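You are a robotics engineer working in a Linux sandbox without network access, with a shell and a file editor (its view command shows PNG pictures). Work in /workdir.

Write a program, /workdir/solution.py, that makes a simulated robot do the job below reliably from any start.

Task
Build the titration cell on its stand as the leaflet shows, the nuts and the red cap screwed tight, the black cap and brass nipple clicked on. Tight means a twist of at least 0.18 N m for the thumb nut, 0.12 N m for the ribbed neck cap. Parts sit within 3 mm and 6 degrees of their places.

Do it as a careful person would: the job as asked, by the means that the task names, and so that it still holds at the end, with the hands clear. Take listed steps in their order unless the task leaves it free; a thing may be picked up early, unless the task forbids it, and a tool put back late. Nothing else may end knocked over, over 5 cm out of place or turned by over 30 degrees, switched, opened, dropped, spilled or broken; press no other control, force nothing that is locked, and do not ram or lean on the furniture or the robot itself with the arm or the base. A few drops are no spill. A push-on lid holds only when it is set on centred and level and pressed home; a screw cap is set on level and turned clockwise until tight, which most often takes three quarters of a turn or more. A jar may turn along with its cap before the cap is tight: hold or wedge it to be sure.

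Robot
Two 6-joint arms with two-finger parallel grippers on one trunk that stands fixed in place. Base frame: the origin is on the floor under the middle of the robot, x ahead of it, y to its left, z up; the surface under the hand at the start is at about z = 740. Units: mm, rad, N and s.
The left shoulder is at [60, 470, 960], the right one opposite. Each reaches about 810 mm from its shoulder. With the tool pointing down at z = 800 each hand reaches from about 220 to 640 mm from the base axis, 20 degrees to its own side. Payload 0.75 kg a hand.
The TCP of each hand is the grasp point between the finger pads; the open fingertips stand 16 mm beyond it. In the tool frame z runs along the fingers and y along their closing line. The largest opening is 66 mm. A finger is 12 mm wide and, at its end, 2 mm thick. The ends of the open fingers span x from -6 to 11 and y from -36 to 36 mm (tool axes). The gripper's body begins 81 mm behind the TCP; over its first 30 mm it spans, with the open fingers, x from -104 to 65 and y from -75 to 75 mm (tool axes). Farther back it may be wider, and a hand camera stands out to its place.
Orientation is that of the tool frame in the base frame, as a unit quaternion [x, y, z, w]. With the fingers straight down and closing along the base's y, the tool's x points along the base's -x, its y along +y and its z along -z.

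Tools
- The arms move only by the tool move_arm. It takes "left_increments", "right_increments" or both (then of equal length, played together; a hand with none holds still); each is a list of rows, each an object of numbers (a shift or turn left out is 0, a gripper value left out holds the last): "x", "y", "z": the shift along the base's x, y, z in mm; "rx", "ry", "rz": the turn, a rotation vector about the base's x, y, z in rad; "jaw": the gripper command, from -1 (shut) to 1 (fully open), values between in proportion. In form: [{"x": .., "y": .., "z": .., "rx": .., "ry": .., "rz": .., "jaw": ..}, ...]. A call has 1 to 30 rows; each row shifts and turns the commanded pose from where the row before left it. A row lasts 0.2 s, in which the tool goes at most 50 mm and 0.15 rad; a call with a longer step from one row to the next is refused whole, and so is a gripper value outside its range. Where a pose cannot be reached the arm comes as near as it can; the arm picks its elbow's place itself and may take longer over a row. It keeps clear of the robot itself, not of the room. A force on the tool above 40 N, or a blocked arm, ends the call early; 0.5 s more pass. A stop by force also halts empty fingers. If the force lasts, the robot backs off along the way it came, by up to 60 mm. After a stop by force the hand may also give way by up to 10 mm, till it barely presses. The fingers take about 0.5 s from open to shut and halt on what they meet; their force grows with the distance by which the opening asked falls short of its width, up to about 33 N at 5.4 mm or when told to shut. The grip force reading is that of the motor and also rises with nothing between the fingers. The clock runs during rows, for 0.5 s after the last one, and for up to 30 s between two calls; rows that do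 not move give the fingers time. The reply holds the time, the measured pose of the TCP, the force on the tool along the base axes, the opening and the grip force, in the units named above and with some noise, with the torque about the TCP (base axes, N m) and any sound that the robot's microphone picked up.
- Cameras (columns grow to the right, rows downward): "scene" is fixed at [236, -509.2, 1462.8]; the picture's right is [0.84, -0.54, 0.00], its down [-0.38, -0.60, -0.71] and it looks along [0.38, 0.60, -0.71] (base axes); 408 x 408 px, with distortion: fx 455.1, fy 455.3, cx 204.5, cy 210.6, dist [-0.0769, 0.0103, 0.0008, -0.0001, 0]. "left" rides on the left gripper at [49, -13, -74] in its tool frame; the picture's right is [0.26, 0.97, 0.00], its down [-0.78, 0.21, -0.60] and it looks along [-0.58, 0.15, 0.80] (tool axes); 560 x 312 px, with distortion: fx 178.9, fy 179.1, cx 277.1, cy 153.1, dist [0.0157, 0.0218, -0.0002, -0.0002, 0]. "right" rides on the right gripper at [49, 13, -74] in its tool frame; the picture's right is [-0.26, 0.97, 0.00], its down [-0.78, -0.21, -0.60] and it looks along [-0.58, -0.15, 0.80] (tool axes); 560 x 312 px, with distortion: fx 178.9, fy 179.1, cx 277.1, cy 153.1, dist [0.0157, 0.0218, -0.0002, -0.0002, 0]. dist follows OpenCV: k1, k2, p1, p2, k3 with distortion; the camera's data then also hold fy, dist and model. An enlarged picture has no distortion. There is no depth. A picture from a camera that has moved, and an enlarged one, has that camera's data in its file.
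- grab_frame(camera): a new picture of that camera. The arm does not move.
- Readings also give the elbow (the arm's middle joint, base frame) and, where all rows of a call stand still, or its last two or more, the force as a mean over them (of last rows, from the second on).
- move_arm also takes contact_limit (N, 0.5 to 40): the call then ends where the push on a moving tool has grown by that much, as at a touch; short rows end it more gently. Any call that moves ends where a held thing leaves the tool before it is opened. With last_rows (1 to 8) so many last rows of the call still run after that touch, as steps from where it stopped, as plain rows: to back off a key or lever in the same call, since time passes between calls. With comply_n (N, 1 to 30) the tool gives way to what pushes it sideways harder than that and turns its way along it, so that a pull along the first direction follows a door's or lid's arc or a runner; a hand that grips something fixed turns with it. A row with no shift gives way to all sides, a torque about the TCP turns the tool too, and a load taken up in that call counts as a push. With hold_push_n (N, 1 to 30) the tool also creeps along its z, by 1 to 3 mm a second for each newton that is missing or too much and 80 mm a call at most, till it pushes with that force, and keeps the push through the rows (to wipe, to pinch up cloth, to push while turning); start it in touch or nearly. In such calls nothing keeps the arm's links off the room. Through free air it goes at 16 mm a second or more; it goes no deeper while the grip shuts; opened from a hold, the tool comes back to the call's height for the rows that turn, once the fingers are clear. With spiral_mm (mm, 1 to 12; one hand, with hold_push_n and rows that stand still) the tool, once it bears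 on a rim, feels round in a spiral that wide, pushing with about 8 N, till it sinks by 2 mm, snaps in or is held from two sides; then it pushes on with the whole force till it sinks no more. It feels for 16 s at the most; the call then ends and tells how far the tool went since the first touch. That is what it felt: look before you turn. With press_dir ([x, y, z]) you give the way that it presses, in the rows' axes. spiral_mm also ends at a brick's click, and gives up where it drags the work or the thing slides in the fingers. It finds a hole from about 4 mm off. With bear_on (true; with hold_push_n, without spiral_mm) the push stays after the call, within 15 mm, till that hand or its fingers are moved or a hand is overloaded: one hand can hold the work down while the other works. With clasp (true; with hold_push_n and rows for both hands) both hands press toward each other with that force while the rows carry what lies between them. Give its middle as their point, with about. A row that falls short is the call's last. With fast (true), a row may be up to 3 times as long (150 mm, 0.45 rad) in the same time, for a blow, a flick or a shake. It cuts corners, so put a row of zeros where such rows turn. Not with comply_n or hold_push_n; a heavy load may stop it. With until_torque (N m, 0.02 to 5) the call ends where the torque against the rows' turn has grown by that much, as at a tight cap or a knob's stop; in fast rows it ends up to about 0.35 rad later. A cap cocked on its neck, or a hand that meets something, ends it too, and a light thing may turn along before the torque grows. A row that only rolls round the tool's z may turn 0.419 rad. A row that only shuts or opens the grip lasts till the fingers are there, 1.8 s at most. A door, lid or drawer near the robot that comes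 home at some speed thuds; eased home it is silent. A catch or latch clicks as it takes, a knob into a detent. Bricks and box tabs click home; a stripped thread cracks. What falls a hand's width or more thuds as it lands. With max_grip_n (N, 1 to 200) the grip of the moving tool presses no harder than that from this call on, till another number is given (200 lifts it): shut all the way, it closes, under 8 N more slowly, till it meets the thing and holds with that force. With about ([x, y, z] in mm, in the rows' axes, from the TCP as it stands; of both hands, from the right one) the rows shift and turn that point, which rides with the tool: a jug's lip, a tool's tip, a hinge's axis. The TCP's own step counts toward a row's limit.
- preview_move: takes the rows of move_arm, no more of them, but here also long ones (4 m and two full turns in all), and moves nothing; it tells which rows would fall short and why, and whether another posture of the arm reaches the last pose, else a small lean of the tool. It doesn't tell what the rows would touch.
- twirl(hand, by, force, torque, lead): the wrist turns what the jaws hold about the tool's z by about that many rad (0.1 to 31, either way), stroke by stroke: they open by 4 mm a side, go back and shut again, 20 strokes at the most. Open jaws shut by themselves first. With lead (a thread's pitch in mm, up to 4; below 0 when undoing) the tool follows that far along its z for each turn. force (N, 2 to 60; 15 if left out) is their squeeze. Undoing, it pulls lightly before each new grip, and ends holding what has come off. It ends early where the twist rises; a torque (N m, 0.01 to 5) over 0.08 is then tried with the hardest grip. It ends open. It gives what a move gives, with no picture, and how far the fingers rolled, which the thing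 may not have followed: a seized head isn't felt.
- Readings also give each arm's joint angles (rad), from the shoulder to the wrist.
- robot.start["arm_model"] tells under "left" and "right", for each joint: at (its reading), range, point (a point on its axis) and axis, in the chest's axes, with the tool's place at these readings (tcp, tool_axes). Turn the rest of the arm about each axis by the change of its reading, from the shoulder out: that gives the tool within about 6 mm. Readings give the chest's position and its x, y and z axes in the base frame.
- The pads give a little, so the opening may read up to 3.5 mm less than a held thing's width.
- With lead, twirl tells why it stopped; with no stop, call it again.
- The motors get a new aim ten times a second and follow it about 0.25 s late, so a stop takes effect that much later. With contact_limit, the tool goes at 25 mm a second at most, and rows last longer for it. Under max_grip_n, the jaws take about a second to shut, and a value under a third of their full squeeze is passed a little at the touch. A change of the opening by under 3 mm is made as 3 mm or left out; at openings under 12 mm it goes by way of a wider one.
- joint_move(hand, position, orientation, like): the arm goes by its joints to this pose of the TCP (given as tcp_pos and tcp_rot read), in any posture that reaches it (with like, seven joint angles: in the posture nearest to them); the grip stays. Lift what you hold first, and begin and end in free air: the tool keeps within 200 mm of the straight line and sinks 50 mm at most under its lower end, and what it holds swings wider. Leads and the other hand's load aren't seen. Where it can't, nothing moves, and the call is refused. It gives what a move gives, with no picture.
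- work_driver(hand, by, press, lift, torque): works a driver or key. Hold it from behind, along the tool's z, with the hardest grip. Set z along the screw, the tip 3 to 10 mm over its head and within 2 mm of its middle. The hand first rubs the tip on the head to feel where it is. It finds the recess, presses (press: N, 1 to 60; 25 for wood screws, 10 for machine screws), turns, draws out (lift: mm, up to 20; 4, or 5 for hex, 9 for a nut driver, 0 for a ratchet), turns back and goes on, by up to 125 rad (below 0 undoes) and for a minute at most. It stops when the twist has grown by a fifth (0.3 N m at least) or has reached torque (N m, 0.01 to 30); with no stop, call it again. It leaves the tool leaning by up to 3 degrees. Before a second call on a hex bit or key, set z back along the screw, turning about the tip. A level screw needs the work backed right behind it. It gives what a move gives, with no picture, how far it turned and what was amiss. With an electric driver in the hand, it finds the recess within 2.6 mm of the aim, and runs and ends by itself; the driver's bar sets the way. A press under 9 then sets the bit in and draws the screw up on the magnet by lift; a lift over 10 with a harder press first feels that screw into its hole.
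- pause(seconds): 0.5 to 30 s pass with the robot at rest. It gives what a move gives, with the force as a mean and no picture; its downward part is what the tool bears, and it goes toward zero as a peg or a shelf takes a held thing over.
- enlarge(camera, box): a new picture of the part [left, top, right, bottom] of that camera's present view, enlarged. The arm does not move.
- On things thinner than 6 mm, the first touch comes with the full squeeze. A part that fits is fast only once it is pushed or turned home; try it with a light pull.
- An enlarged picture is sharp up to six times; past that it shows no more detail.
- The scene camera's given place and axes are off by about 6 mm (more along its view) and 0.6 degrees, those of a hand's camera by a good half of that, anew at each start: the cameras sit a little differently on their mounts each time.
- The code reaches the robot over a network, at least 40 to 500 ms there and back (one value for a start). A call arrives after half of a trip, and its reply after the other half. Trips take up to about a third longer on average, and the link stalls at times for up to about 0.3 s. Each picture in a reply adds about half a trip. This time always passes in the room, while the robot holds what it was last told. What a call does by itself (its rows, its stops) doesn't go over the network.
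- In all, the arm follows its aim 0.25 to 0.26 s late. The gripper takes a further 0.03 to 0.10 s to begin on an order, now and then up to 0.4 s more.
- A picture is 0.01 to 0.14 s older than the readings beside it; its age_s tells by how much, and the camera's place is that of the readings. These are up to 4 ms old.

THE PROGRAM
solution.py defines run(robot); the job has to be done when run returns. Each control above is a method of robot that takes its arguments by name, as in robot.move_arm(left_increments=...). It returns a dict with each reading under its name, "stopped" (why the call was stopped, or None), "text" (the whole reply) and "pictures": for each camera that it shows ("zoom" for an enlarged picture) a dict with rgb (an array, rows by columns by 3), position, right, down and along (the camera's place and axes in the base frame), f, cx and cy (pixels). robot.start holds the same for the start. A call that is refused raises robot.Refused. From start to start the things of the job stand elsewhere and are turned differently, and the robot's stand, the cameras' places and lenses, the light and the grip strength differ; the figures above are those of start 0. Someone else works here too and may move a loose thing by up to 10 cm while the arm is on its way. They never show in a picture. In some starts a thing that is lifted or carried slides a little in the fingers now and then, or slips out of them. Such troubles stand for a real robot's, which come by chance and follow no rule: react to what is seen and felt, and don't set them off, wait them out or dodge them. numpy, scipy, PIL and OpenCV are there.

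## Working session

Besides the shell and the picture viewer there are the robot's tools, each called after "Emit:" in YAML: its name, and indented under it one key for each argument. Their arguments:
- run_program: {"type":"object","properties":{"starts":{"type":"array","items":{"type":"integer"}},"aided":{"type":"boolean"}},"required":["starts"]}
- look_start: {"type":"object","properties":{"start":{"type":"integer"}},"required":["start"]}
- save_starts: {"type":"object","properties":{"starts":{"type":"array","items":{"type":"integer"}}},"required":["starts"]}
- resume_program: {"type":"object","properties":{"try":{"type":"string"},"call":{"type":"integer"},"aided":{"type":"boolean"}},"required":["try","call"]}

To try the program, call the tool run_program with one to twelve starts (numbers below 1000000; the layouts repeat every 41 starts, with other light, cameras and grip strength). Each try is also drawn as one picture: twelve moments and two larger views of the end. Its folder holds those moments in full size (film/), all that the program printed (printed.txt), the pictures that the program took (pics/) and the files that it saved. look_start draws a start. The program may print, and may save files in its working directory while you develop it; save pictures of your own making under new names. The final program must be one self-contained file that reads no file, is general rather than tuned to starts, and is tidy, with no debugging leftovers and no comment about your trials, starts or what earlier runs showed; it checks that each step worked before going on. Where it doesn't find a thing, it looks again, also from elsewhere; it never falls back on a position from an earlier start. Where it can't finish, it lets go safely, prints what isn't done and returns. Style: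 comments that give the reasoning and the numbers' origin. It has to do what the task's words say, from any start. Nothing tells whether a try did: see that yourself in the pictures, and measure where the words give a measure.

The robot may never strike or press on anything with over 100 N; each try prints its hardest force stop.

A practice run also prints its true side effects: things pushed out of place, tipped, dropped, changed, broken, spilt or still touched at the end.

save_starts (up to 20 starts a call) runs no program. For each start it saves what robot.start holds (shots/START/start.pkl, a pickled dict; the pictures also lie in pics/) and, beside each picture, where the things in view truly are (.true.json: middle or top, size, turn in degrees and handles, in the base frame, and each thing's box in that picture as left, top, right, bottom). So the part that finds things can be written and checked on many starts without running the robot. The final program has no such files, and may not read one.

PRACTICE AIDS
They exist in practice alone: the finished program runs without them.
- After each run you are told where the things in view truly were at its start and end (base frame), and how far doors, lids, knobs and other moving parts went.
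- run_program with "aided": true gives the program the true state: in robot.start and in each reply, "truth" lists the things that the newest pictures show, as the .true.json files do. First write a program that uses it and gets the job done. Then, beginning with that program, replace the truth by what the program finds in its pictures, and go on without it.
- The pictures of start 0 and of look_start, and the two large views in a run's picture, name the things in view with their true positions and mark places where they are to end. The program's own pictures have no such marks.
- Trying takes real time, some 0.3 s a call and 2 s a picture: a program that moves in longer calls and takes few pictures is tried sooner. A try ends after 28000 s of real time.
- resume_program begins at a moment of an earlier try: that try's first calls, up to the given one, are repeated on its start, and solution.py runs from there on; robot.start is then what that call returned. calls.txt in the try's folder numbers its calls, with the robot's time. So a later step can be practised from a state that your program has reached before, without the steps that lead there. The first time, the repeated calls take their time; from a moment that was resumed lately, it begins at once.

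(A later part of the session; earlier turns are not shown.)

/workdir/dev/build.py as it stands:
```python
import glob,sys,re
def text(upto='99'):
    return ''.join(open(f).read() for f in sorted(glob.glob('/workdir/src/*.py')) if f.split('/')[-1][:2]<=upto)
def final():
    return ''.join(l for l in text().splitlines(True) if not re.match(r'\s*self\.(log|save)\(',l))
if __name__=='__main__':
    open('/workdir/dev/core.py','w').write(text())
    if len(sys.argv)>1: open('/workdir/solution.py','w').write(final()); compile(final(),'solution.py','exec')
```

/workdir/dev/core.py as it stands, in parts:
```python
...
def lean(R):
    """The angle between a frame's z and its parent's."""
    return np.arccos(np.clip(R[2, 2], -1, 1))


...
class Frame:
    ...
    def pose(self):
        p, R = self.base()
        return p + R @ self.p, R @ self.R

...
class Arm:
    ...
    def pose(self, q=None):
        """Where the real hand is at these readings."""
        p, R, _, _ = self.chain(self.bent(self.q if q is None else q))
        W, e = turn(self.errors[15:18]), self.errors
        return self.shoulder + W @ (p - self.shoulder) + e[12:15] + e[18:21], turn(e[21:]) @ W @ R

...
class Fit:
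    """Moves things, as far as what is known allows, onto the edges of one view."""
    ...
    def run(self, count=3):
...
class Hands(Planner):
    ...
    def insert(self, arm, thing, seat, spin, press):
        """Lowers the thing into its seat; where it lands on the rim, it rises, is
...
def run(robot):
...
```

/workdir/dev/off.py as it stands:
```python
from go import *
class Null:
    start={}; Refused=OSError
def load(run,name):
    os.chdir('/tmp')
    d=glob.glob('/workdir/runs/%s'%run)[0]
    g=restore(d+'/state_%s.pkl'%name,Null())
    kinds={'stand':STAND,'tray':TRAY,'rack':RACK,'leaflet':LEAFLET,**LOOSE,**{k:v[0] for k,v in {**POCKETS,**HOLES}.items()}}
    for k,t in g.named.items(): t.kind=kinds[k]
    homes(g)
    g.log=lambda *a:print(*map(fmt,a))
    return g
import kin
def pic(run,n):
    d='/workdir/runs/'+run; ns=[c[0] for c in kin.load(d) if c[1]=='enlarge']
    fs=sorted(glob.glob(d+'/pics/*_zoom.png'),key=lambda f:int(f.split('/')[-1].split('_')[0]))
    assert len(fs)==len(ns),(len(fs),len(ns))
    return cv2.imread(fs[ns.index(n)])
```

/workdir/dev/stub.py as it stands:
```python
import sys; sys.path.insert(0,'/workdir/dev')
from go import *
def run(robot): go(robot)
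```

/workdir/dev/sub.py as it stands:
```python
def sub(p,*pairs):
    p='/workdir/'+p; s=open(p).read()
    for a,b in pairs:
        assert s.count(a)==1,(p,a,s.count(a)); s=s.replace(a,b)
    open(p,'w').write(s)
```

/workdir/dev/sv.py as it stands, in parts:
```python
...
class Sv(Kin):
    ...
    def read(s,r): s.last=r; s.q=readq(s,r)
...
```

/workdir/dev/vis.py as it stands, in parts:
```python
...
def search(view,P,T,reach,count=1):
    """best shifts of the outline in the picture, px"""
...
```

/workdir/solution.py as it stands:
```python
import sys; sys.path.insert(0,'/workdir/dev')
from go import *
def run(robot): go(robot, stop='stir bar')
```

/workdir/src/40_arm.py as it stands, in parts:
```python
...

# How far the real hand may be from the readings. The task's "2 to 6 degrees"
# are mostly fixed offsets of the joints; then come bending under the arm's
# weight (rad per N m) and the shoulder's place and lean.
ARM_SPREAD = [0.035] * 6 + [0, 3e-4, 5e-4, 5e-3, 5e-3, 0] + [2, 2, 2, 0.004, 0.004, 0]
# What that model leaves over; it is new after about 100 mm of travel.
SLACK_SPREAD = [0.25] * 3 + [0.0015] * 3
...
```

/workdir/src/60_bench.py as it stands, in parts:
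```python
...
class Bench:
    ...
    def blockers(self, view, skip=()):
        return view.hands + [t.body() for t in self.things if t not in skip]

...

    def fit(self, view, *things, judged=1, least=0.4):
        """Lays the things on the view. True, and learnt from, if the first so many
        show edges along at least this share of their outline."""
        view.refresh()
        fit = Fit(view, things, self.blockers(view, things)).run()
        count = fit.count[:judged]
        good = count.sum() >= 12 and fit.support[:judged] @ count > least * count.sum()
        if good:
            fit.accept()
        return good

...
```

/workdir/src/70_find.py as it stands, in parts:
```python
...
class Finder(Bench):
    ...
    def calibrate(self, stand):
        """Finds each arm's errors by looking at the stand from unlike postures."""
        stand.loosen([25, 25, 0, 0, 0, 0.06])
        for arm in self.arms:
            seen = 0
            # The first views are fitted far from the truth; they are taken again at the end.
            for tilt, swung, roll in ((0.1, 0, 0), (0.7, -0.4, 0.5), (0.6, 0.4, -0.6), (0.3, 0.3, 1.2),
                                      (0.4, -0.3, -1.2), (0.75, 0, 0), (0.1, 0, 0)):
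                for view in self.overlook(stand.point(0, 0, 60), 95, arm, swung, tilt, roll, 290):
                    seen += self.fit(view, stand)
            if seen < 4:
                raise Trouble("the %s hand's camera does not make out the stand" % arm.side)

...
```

```bash
cd /workdir; cat > /tmp/a.py <<'E'
import sys; sys.path.insert(0,'dev')
from sub import sub
sub('src/40_arm.py',('''# How far the real hand may be from the readings. The task's "2 to 6 degrees"
# are mostly fixed offsets of the joints; then come bending under the arm's
# weight (rad per N m) and the shoulder's place and lean.
ARM_SPREAD = [0.035] * 6 + [0, 3e-4, 5e-4, 5e-3, 5e-3, 0] + [2, 2, 2, 0.004, 0.004, 0]
''','''# How far the real hand may be from the readings. The task's "2 to 6 degrees"
# are mostly fixed offsets of the joints, above all of the wrist's rolls; then come
# bending under the arm's weight (rad per N m) and the shoulder's place and lean.
ARM_SPREAD = [0.03, 0.03, 0.03, 0.045, 0.035, 0.045] + [0, 3e-4, 5e-4, 5e-3, 5e-3, 0] + [2, 2, 2, 0.004, 0.004, 0]
'''))
sub('src/60_bench.py',('def fit(self, view, *things, judged=1, least=0.4):','def fit(self, view, *things, judged=1, least=0.4, starts=3):'),
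 ('fit = Fit(view, things, self.blockers(view, things)).run()\n        count','fit = Fit(view, things, self.blockers(view, things)).run(starts)\n        count'))
sub('src/70_find.py',('''        """Finds each arm's errors by looking at the stand from unlike postures."""
''','''        """Finds each arm's errors by looking at the stand from unlike postures. A false
        fit would spoil all that follows, so the search is wide and the bar is high."""
'''),('seen += self.fit(view, stand)','seen += self.fit(view, stand, least=0.55, starts=20)'))
E
python3 /tmp/a.py; sed -i 's/so the search is wide and the bar is high/so the search is wide and the test is strict/' src/70_find.py; grep -n "\.run(" src/*.py; python3 dev/build.py
cat > dev/pitch.py <<'E'
import glob,re,numpy as np,kin,sys
from scipy.spatial.transform import Rotation as Ro
for d in sorted(x for a in sys.argv[1:] for x in glob.glob('/workdir/runs/%s_*'%a)):
    T=open(d+'/log.txt').read(); L={c[0]:c for c in kin.load(d)}
    G=re.findall(r'(\d+) grasped stir bar (.*)',T); A=re.findall(r'(\d+) bar at (.*)',T); S=re.findall(r'SEATED bar (.*)',T)
    if not A: continue
    n=int(A[-1][0]); ng=int(G[-1][0])
    side=[k for k in L[n][2] if 'increments' in k][0].split('_')[0]
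    def R(k):
        q=np.delete(L[k][3][side+'_joint angles'],2); s=1 if side=='right' else -1
        return Ro.from_euler('ZYZ',[s*q[0],q[1]+q[2],s*q[3]]).as_matrix()@Ro.from_euler('YZ',[q[4],s*q[5]]).as_matrix()
    def pitch(k0,k):
        R0=R(k0); u=np.cross(R0[:,1],[0,0,1]); return np.degrees(np.arcsin((R(k)@R0.T@u)[2]))
    print(d.split('/')[-1],side,'pitch %.2f %.2f %.2f'%(pitch(ng,n),pitch(ng,n+1),pitch(ng-1,n+1)),'|',G[-1][1],'|',S[-1])
E
cd dev; python3 pitch.py 079
```

```text
src/60_bench.py:204:        fit = Fit(view, things, self.blockers(view, things)).run(starts)
src/60_bench.py:215:            fit = Fit(view, [thing], self.blockers(view, [thing])).run(2)
src/70_find.py:73:        fit = Fit(view, family, self.blockers(view, family)).run(1)
079_start209 left pitch -0.12 -0.11 0.07 | 7.00 8.90 [ 0.2  0.4 -0.3] [-3.2  7.7  1.2] | True [0.1 0.8 0. ] -0.27
079_start210 left pitch 0.26 0.50 0.61 | 7.20 8.90 [ 1.1  0.6 -1.2] [-0.5  0.7  5.9] | True [-9.6  0.2  0. ] -4.85
079_start211 left pitch -0.32 -0.48 -0.12 | 7.00 8.90 [ 0.7 -1.  -0.6] [-0.1 -0.3  4.4] | True [0.6 0.2 0. ] -0.21
079_start212 right pitch 1.84 1.57 1.66 | 7.20 8.90 [-0.1  0.2  0.1] [-3.1 -2.8  1.5] | True [ 0.2 -0.6 -0. ] -1.06
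079_start214 left pitch -2.34 -2.26 -2.26 | 7.30 8.90 [ 0.2 -0.4 -0. ] [-3.4  8.1  1.3] | True [-0.3  0.9  0. ] -1.35
079_start215 left pitch 0.74 0.69 0.64 | 7.20 8.90 [-0.3  0.9 -0.9] [ 1.3 -3.   8. ] | True [-0.3  0.5 -0. ] 1.38
079_start216 left pitch 0.20 0.45 0.45 | 7.20 8.90 [-0.7  0.2 -1.3] [-2.4  4.   3.1] | True [-1.1  1.3  0. ] 1.04
079_start217 left pitch 1.77 1.74 1.78 | 7.20 8.90 [-0.8  0.4 -1. ] [ 1.4 -2.6  6.3] | True [0.5 0.2 0. ] -0.27
079_start218 left pitch -1.60 -1.71 -1.80 | 7.10 8.90 [-1.1  1.   0.1] [-3.1  6.4  1.3] | True [-1.6  0.7  0. ] -0.58
079_start219 left pitch -2.17 -2.23 -2.21 | 7.20 8.90 [-0.2  0.1 -0.1] [0.4 0.5 4.4] | True [-0.4 -0.4  0. ] 1.39
079_start220 left pitch -0.53 -0.56 0.16 | 7.20 8.90 [ 1.4 -0.4  0.6] [-0.4  0.9  1.2] | True [ 2.7  0.1 -0. ] -0.07
```

```bash
cd /workdir; cat > dev/pitch.py <<'E'
from off import *
import glob,re,numpy as np,kin,sys
for d in sorted(x for a in sys.argv[1:] for x in glob.glob('/workdir/runs/%s_*'%a)):
    T=open(d+'/log.txt').read(); L={c[0]:c for c in kin.load(d)}
    G=re.findall(r'(\d+) grasped stir bar (.*)',T); A=re.findall(r'(\d+) bar at (.*)',T); S=re.findall(r'SEATED bar (.*)',T)
    if not A or not S: continue
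    g=load(d.split('/')[-1],'stir_bar')
    n=int(A[-1][0]); ng=int(G[-1][0])
    side=[k for k in L[n][2] if 'increments' in k][0].split('_')[0]; arm=getattr(g,side); arm.errors[18:]=0
    def R(k): return arm.pose(np.delete(L[k][3][side+'_joint angles'],2))[1]
    def pitch(k0,k):
        R0=R(k0); u=np.cross(R0[:,1],[0,0,1]); return np.degrees(np.arcsin((R(k)@R0.T@u)[2]))
    print(d.split('/')[-1],side,'pitch %.2f %.2f %.2f'%(pitch(ng,n),pitch(ng,n+1),pitch(ng-1,n+1)),'roll %.2f'%np.degrees(R(n)[2,1]),'|',G[-1][1],'|',S[-1])
E
cd dev; python3 pitch.py 079; cat bardrop.py
```

```text
079_start209 left pitch 0.06 0.07 0.27 roll 0.18 | 7.00 8.90 [ 0.2  0.4 -0.3] [-3.2  7.7  1.2] | True [0.1 0.8 0. ] -0.27
079_start210 left pitch -0.25 -0.01 0.10 roll 0.01 | 7.20 8.90 [ 1.1  0.6 -1.2] [-0.5  0.7  5.9] | True [-9.6  0.2  0. ] -4.85
079_start211 left pitch -0.12 -0.27 0.08 roll 0.15 | 7.00 8.90 [ 0.7 -1.  -0.6] [-0.1 -0.3  4.4] | True [0.6 0.2 0. ] -0.21
079_start212 right pitch -0.12 -0.39 -0.29 roll -0.05 | 7.20 8.90 [-0.1  0.2  0.1] [-3.1 -2.8  1.5] | True [ 0.2 -0.6 -0. ] -1.06
079_start214 left pitch -0.10 -0.02 -0.03 roll -0.02 | 7.30 8.90 [ 0.2 -0.4 -0. ] [-3.4  8.1  1.3] | True [-0.3  0.9  0. ] -1.35
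079_start215 left pitch 0.23 0.19 0.12 roll -0.01 | 7.20 8.90 [-0.3  0.9 -0.9] [ 1.3 -3.   8. ] | True [-0.3  0.5 -0. ] 1.38
079_start216 left pitch -0.05 0.20 0.20 roll -0.00 | 7.20 8.90 [-0.7  0.2 -1.3] [-2.4  4.   3.1] | True [-1.1  1.3  0. ] 1.04
079_start217 left pitch -0.25 -0.28 -0.24 roll -0.27 | 7.20 8.90 [-0.8  0.4 -1. ] [ 1.4 -2.6  6.3] | True [0.5 0.2 0. ] -0.27
079_start218 left pitch -0.06 -0.17 -0.26 roll 0.16 | 7.10 8.90 [-1.1  1.   0.1] [-3.1  6.4  1.3] | True [-1.6  0.7  0. ] -0.58
079_start219 left pitch 0.01 -0.06 -0.03 roll -0.09 | 7.20 8.90 [-0.2  0.1 -0.1] [0.4 0.5 4.4] | True [-0.4 -0.4  0. ] 1.39
079_start220 left pitch 0.09 0.05 0.77 roll -0.03 | 7.20 8.90 [ 1.4 -0.4  0.6] [-0.4  0.9  1.2] | True [ 2.7  0.1 -0. ] -0.07
from go import *
def cycles(robot,variants,count):
    g=Rig(Log(robot)); g.flaws=[]
    g.survey(); bar=g.named['stir bar']; kind=bar.kind
    g.persist(bar,None,lambda: g.put_down(bar) or True)
    place=bar.point(0,0,12.5); g.log('place',place); out=open('drops.txt','w')
    todo=itertools.cycle(variants); R=rz(bearing(bar.pose()[1][:,2]))@ry(np.pi/2)
    for i in range(count):
        def cycle():
            v=next(todo)
            seats=on_bench(kind,place,R,True)+on_bench(kind,place,rz(np.pi)@R,True)
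            way=g.fetch(bar,seats); arm,seat=way.arm,way.seat
            spin=g.setting(arm,bar,seat,inverse((bar.p,bar.R)))[1]
            goal=g.hand_for(bar,seat,spin,v.get('h',36))
            if v.get('tilt'):
                c=goal[0]+goal[1]@[3.5,0,8]; W=turn(goal[1][:,1]*v['tilt']*DEG); goal=(c+W@(goal[0]-c),W@goal[1])
            g.go(arm,arm.solve(*raised(goal,20))); g.sink(arm,goal,(12,4,0),9)
            if v.get('light'):
                arm.send([{'jaw':-1.},{},{}],max_grip_n=v['light'])
            gap=arm.gap; p0=bar.point(0,0,12.5); R0=bar.pose()[1]; ax=unit(R0[:,2]*[1,1,0]); tx=arm.pose()[1][:,0]
            pitch=np.arcsin(R0[2,2]*np.sign(ax@tx))/DEG; ax=ax*np.sign(ax@tx)
            arm.held,arm.shut=0.,False
            arm.send([{'jaw':float(2*v.get('open',12.9)/66-1)},{}],**({'max_grip_n':200} if v.get('light') and not v.get('slow') else {}))
            if v.get('slow'): arm.send([{}],max_grip_n=200)
            Rl=rz(bearing(R0[:,2]))@ry(np.pi/2); q=np.r_[p0[:2],TABLE+4.45]
            bar.put(None,q-Rl[:,2]*12.5,Rl,[3,3,0.3,0.02,0.02,0.1])
            arm.jaw(30)
            view=arm.camera.shoot(q[None],35)
            guesses=[(None,q+d*ax-(rz(a)@Rl)[:,2]*12.5,rz(a)@Rl) for d in (0,-4,4,-8,8,-12,12,-18,18) for a in (0,.25,-.25)]
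            ok=g.try_out(view,bar,guesses,[3,3,0.3,0.02,0.02,0.15])
            d=bar.point(0,0,12.5)-q
            print(v['name'],round(pitch,1),int(bool(ok)),gap,round(d@ax,1),round(d@np.cross(EZ,ax),1),round(np.arcsin(bar.pose()[1][:,2]@np.cross(EZ,ax))/DEG,1),round(lean(-arm.pose()[1])/DEG),g.robot.n,file=out,flush=True)
            if not ok: raise Hitch('lost')
            return True
        try: g.persist(bar,None,cycle)
        except Trouble as e: print(e); break
```

```bash
cd /workdir; grep -H "SEATED bar" runs/*/log.txt | sed 's/runs.//; s/.log.txt//' | python3 -c "
import sys,re
n=0;o=[]
for l in sys.stdin:
    m=re.search(r'bar (\w+) \[(.*)\] (\S+)',l)
    if not m: continue
    v=list(map(float,m[2].split())); n+=1
    if m[1]!='True' or (v[0]**2+v[1]**2)**.5>2.5 or abs(float(m[3]))>5: print(l.strip())
print(n)"; cat dev/poke0.py; cat dev/pour.py; ls runs | grep -E "^07[3-8]"
```

```text
071_start173:258 SEATED bar True [2.5 0.3 0. ] -3.23
072_start180:259 SEATED bar False [-0. -0.  0.] -0.00
072_start183:266 SEATED bar True [ 4.7 -0.3  0. ] -0.57
076_start25:261 SEATED bar True [-3.8 13.6  0. ] 18.21
079_start210:258 SEATED bar True [-9.6  0.2  0. ] -4.85
079_start220:260 SEATED bar True [ 2.7  0.1 -0. ] -0.07
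45
from go import *
def bar_truth(g,cup):
    r=g.robot.grab_frame(camera='scene'); T={t['name']:t for t in r['truth']}
    for cam in ('left','right'):
        if 'small stir bar' in T and 'cell cup' in T: break
        r=g.robot.grab_frame(camera=cam); T.update({t['name']:t for t in r['truth']})
    if 'small stir bar' not in T: return None
    b,c=T['small stir bar'],T['cell cup']; return np.subtract(b['centre'],c['centre'])[:2],b['yaw']-90
def setup(robot,run):
    g=resume(robot,run,'stir_bar'); g.stop=None
    rod,cup,bar=(g.named[n] for n in ('gas inlet','cup','stir bar'))
    seat=Seat(cup,(0,0,3+1.8-rod.kind.foot),70)
    arm=g.fetch(rod,[seat]).arm; spin=g.line_up(arm,rod,seat)
    def at(xy,h=0):
        p,R=g.hand_for(rod,seat,spin,h); return p+np.r_[xy,0],R
    def tip(): return rod.point(0,0,rod.kind.foot)-cup.point(0,0,3)
    return g,arm,rod,cup,bar,at,tip
def state(bar,cup): return (bar.point(0,0,12.5)-cup.pose()[0])[:2],unit(bar.pose()[1][:2,2])
def look(g,arm,bar,cup,rod):
    bar.loosen([3,3,0.05,0,0,0.2]); ok=[]
    for cam in (arm.other.camera,arm.camera):
        v=cam.shoot(cup.point(0,0,12)[None],36); ok+=[g.fit(v,cup,cup.parent),g.fit(v,rod),g.fit(v,bar)]
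    c,u=state(bar,cup); g.log('LOOK',ok,c,bearing(u)/DEG,'truth',bar_truth(g,cup))
from go import *
def force_pour(n=1):
    """Makes the first n looks into the cup after a drop report the bar 5 mm off."""
    old,look=Job.drop_in,Job.lies_in; left=[n]; fresh=[False]
    def drop_in(s,*a):
        old(s,*a); left[0]-=1; fresh[0]=True
    def lies_in(s,bar,seat):
        ok=look(s,bar,seat)
        s.log('true offset' if fresh[0] else 'after pour',ok,bar.point(0,0,12.5)-seat.pose()[0])
        if fresh[0] and left[0]>=0: bar.p=bar.p+[6,0,0]
        fresh[0]=False
        return ok
    Job.drop_in,Job.lies_in=drop_in,lies_in
073_start180
074_start205
074_start206
074_start207
074_start208
075_start205
075_start207
075_start208
076_start20
076_start21
076_start22
076_start23
076_start24
076_start25
076_start26
076_start27
076_start28
076_start29
077_start25
078_start25
```

```bash
cd /workdir; ls runs/*/drops.txt; cat runs/*/drops.txt | python3 -c "
import sys,numpy as np,collections
D=collections.defaultdict(list)
for l in sys.stdin:
    f=l.split(); D[f[0]].append(list(map(float,f[1:7])))
for k,v in D.items():
    a=np.array(v); print(k,len(a),'pitch',np.round(np.percentile(a[:,0],[0,50,100]),1),'notok',int((a[:,1]==0).sum()))
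    print('   along',' '.join('%.0f'%x for x in np.sort(a[:,3])))
    print('   side ',' '.join('%.0f'%x for x in np.sort(a[:,4])))
    print('   turn ',' '.join('%.0f'%x for x in np.sort(a[:,5])))
"; cat dev/dropplot.py
```

```text
runs/074_start205/drops.txt
runs/074_start206/drops.txt
runs/074_start207/drops.txt
runs/074_start208/drops.txt
runs/075_start205/drops.txt
runs/075_start207/drops.txt
runs/075_start208/drops.txt
A 93 pitch [-2.2  0.1  3.2] notok 7
   along -21 -20 -19 -18 -18 -16 -15 -12 -12 -7 -7 -5 -2 -2 -2 -2 -2 -1 -1 -1 -1 -1 -1 -1 -1 -1 -1 -1 -1 -1 -0 -0 -0 -0 -0 -0 -0 0 0 -0 -0 0 0 0 0 0 0 0 0 0 0 0 0 0 0 1 1 1 1 1 1 1 1 1 1 1 1 1 1 2 2 2 2 2 2 2 2 2 3 3 4 6 7 7 9 10 11 17 17 17 18 18 18
   side  -15 -9 -8 -7 -3 -1 -1 -1 -1 -1 -1 -1 -1 -1 -1 -1 -0 -0 -0 -0 -0 -0 -0 -0 -0 -0 -0 -0 -0 -0 -0 -0 -0 -0 -0 -0 -0 -0 -0 -0 -0 0 -0 -0 -0 -0 -0 0 0 -0 -0 -0 0 0 0 0 0 0 0 0 0 0 0 1 1 1 1 1 1 1 1 1 1 1 1 1 1 1 1 1 1 1 1 1 1 1 2 2 2 2 3 4 6
   turn  -18 -14 -14 -13 -8 -4 -3 -3 -2 -2 -1 -1 -1 -1 -1 -1 -1 -1 -1 -0 -0 -0 -0 -0 -0 -0 -0 -0 -0 -0 -0 -0 -0 -0 -0 0 0 0 0 0 0 0 0 0 -0 0 0 0 0 0 0 0 0 0 0 0 0 0 0 0 0 0 0 0 0 0 0 0 1 1 1 1 1 1 1 1 1 1 1 1 2 2 2 5 7 9 13 14 14 14 14 20 22
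B 89 pitch [-2.2  0.2  3.1] notok 13
   along -20 -18 -18 -18 -18 -18 -18 -14 -12 -12 -12 -11 -8 -4 -4 -3 -2 -2 -2 -2 -2 -2 -2 -2 -1 -1 -1 -1 -1 -0 -0 -0 -0 -0 -0 -0 -0 -0 -0 0 0 0 -0 0 0 0 0 0 0 0 0 0 0 0 0 0 0 0 0 1 1 1 1 1 1 1 1 1 1 1 2 2 2 2 2 3 4 4 4 5 6 8 8 13 18 18 18 25 28
   side  -2 -1 -1 -1 -1 -1 -1 -1 -1 -1 -1 -1 -1 -1 -1 -0 -0 -0 -0 -0 -0 -0 -0 -0 -0 -0 -0 -0 -0 -0 -0 -0 -0 -0 0 0 -0 0 0 -0 -0 0 0 0 -0 0 0 0 0 0 -0 0 0 0 0 0 0 0 0 0 0 0 0 0 0 0 0 0 0 0 1 1 1 1 1 1 1 1 1 1 1 1 1 1 1 2 2 9 12
   turn  -14 -14 -14 -7 -4 -3 -2 -1 -1 -1 -1 -1 -1 -1 -0 -0 -0 -0 -0 -0 -0 -0 -0 -0 -0 -0 -0 -0 -0 -0 -0 -0 -0 -0 -0 0 0 0 0 -0 -0 -0 0 0 0 0 0 -0 -0 0 0 0 0 0 0 0 0 0 0 0 0 0 0 0 0 0 0 0 0 0 0 1 1 1 1 1 1 1 4 11 14 14 14 14 14 14 14 20 30
C 29 pitch [0. 0. 1.] notok 0
   along -5 -0 0 0 -0 -0 0 0 0 0 0 -0 0 -0 0 0 0 0 0 -0 0 0 0 0 0 0 0 -0 0
   side  -14 -14 -14 -14 -14 -3 0 -0 -0 -0 0 0 -0 -0 0 -0 -0 -0 0 6 14 14 14 14 14 14 14 14 14
   turn  5 5 5 5 5 5 5 5 5 5 5 5 5 5 5 6 6 6 6 6 6 6 6 6 6 6 15 15 40
import sys,glob,numpy as np,cv2
rows=[]
for k,f in enumerate(sorted(glob.glob('/workdir/runs/%s_*/drops.txt'%sys.argv[1]))):
    rows+=[(k,l.split()[0],*map(float,l.split()[1:])) for l in open(f)]
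names=sorted({r[1] for r in rows}); W=520
im=np.full((480,W*len(names),3),255,np.uint8)
for j,n in enumerate(names):
    X=lambda t:int(j*W+W/2+t*60); Y=lambda d:int(240-d*12)
    for t in range(-4,5): cv2.line(im,(X(t),0),(X(t),480),(220,220,220)); cv2.putText(im,str(t),(X(t),475),0,.4,(0,0,0))
    for d in (-10,-3,0,3,10): cv2.line(im,(j*W,Y(d)),(j*W+W,Y(d)),(200,200,200)); cv2.putText(im,str(d),(j*W,Y(d)),0,.4,(0,0,0))
    cv2.putText(im,n,(j*W+30,20),0,.7,(0,0,0),2)
    for r in rows:
        if r[1]==n: cv2.circle(im,(X(r[2]),Y(r[5])),4,[(255,0,0),(0,150,0),(0,0,255),(0,150,150),(150,0,150),(0,0,0)][r[0]%6],-1 if r[3] else 1)
cv2.imwrite('/tmp/m.png',im)
for n in names:
    a=np.array([r[2:] for r in rows if r[1]==n]); print(n,len(a),'lost',int((a[:,1]==0).sum()),'|along| pct',np.percentile(abs(a[:,3]),[50,80,95,100]).round(1),'|across|',np.percentile(abs(a[:,4]),[50,80,95,100]).round(1),'gap',a[:,2].mean().round(1))
```

```bash
cd /workdir; python3 dev/build.py; cp dev/stub.py solution.py
```

```text
(no output)
```

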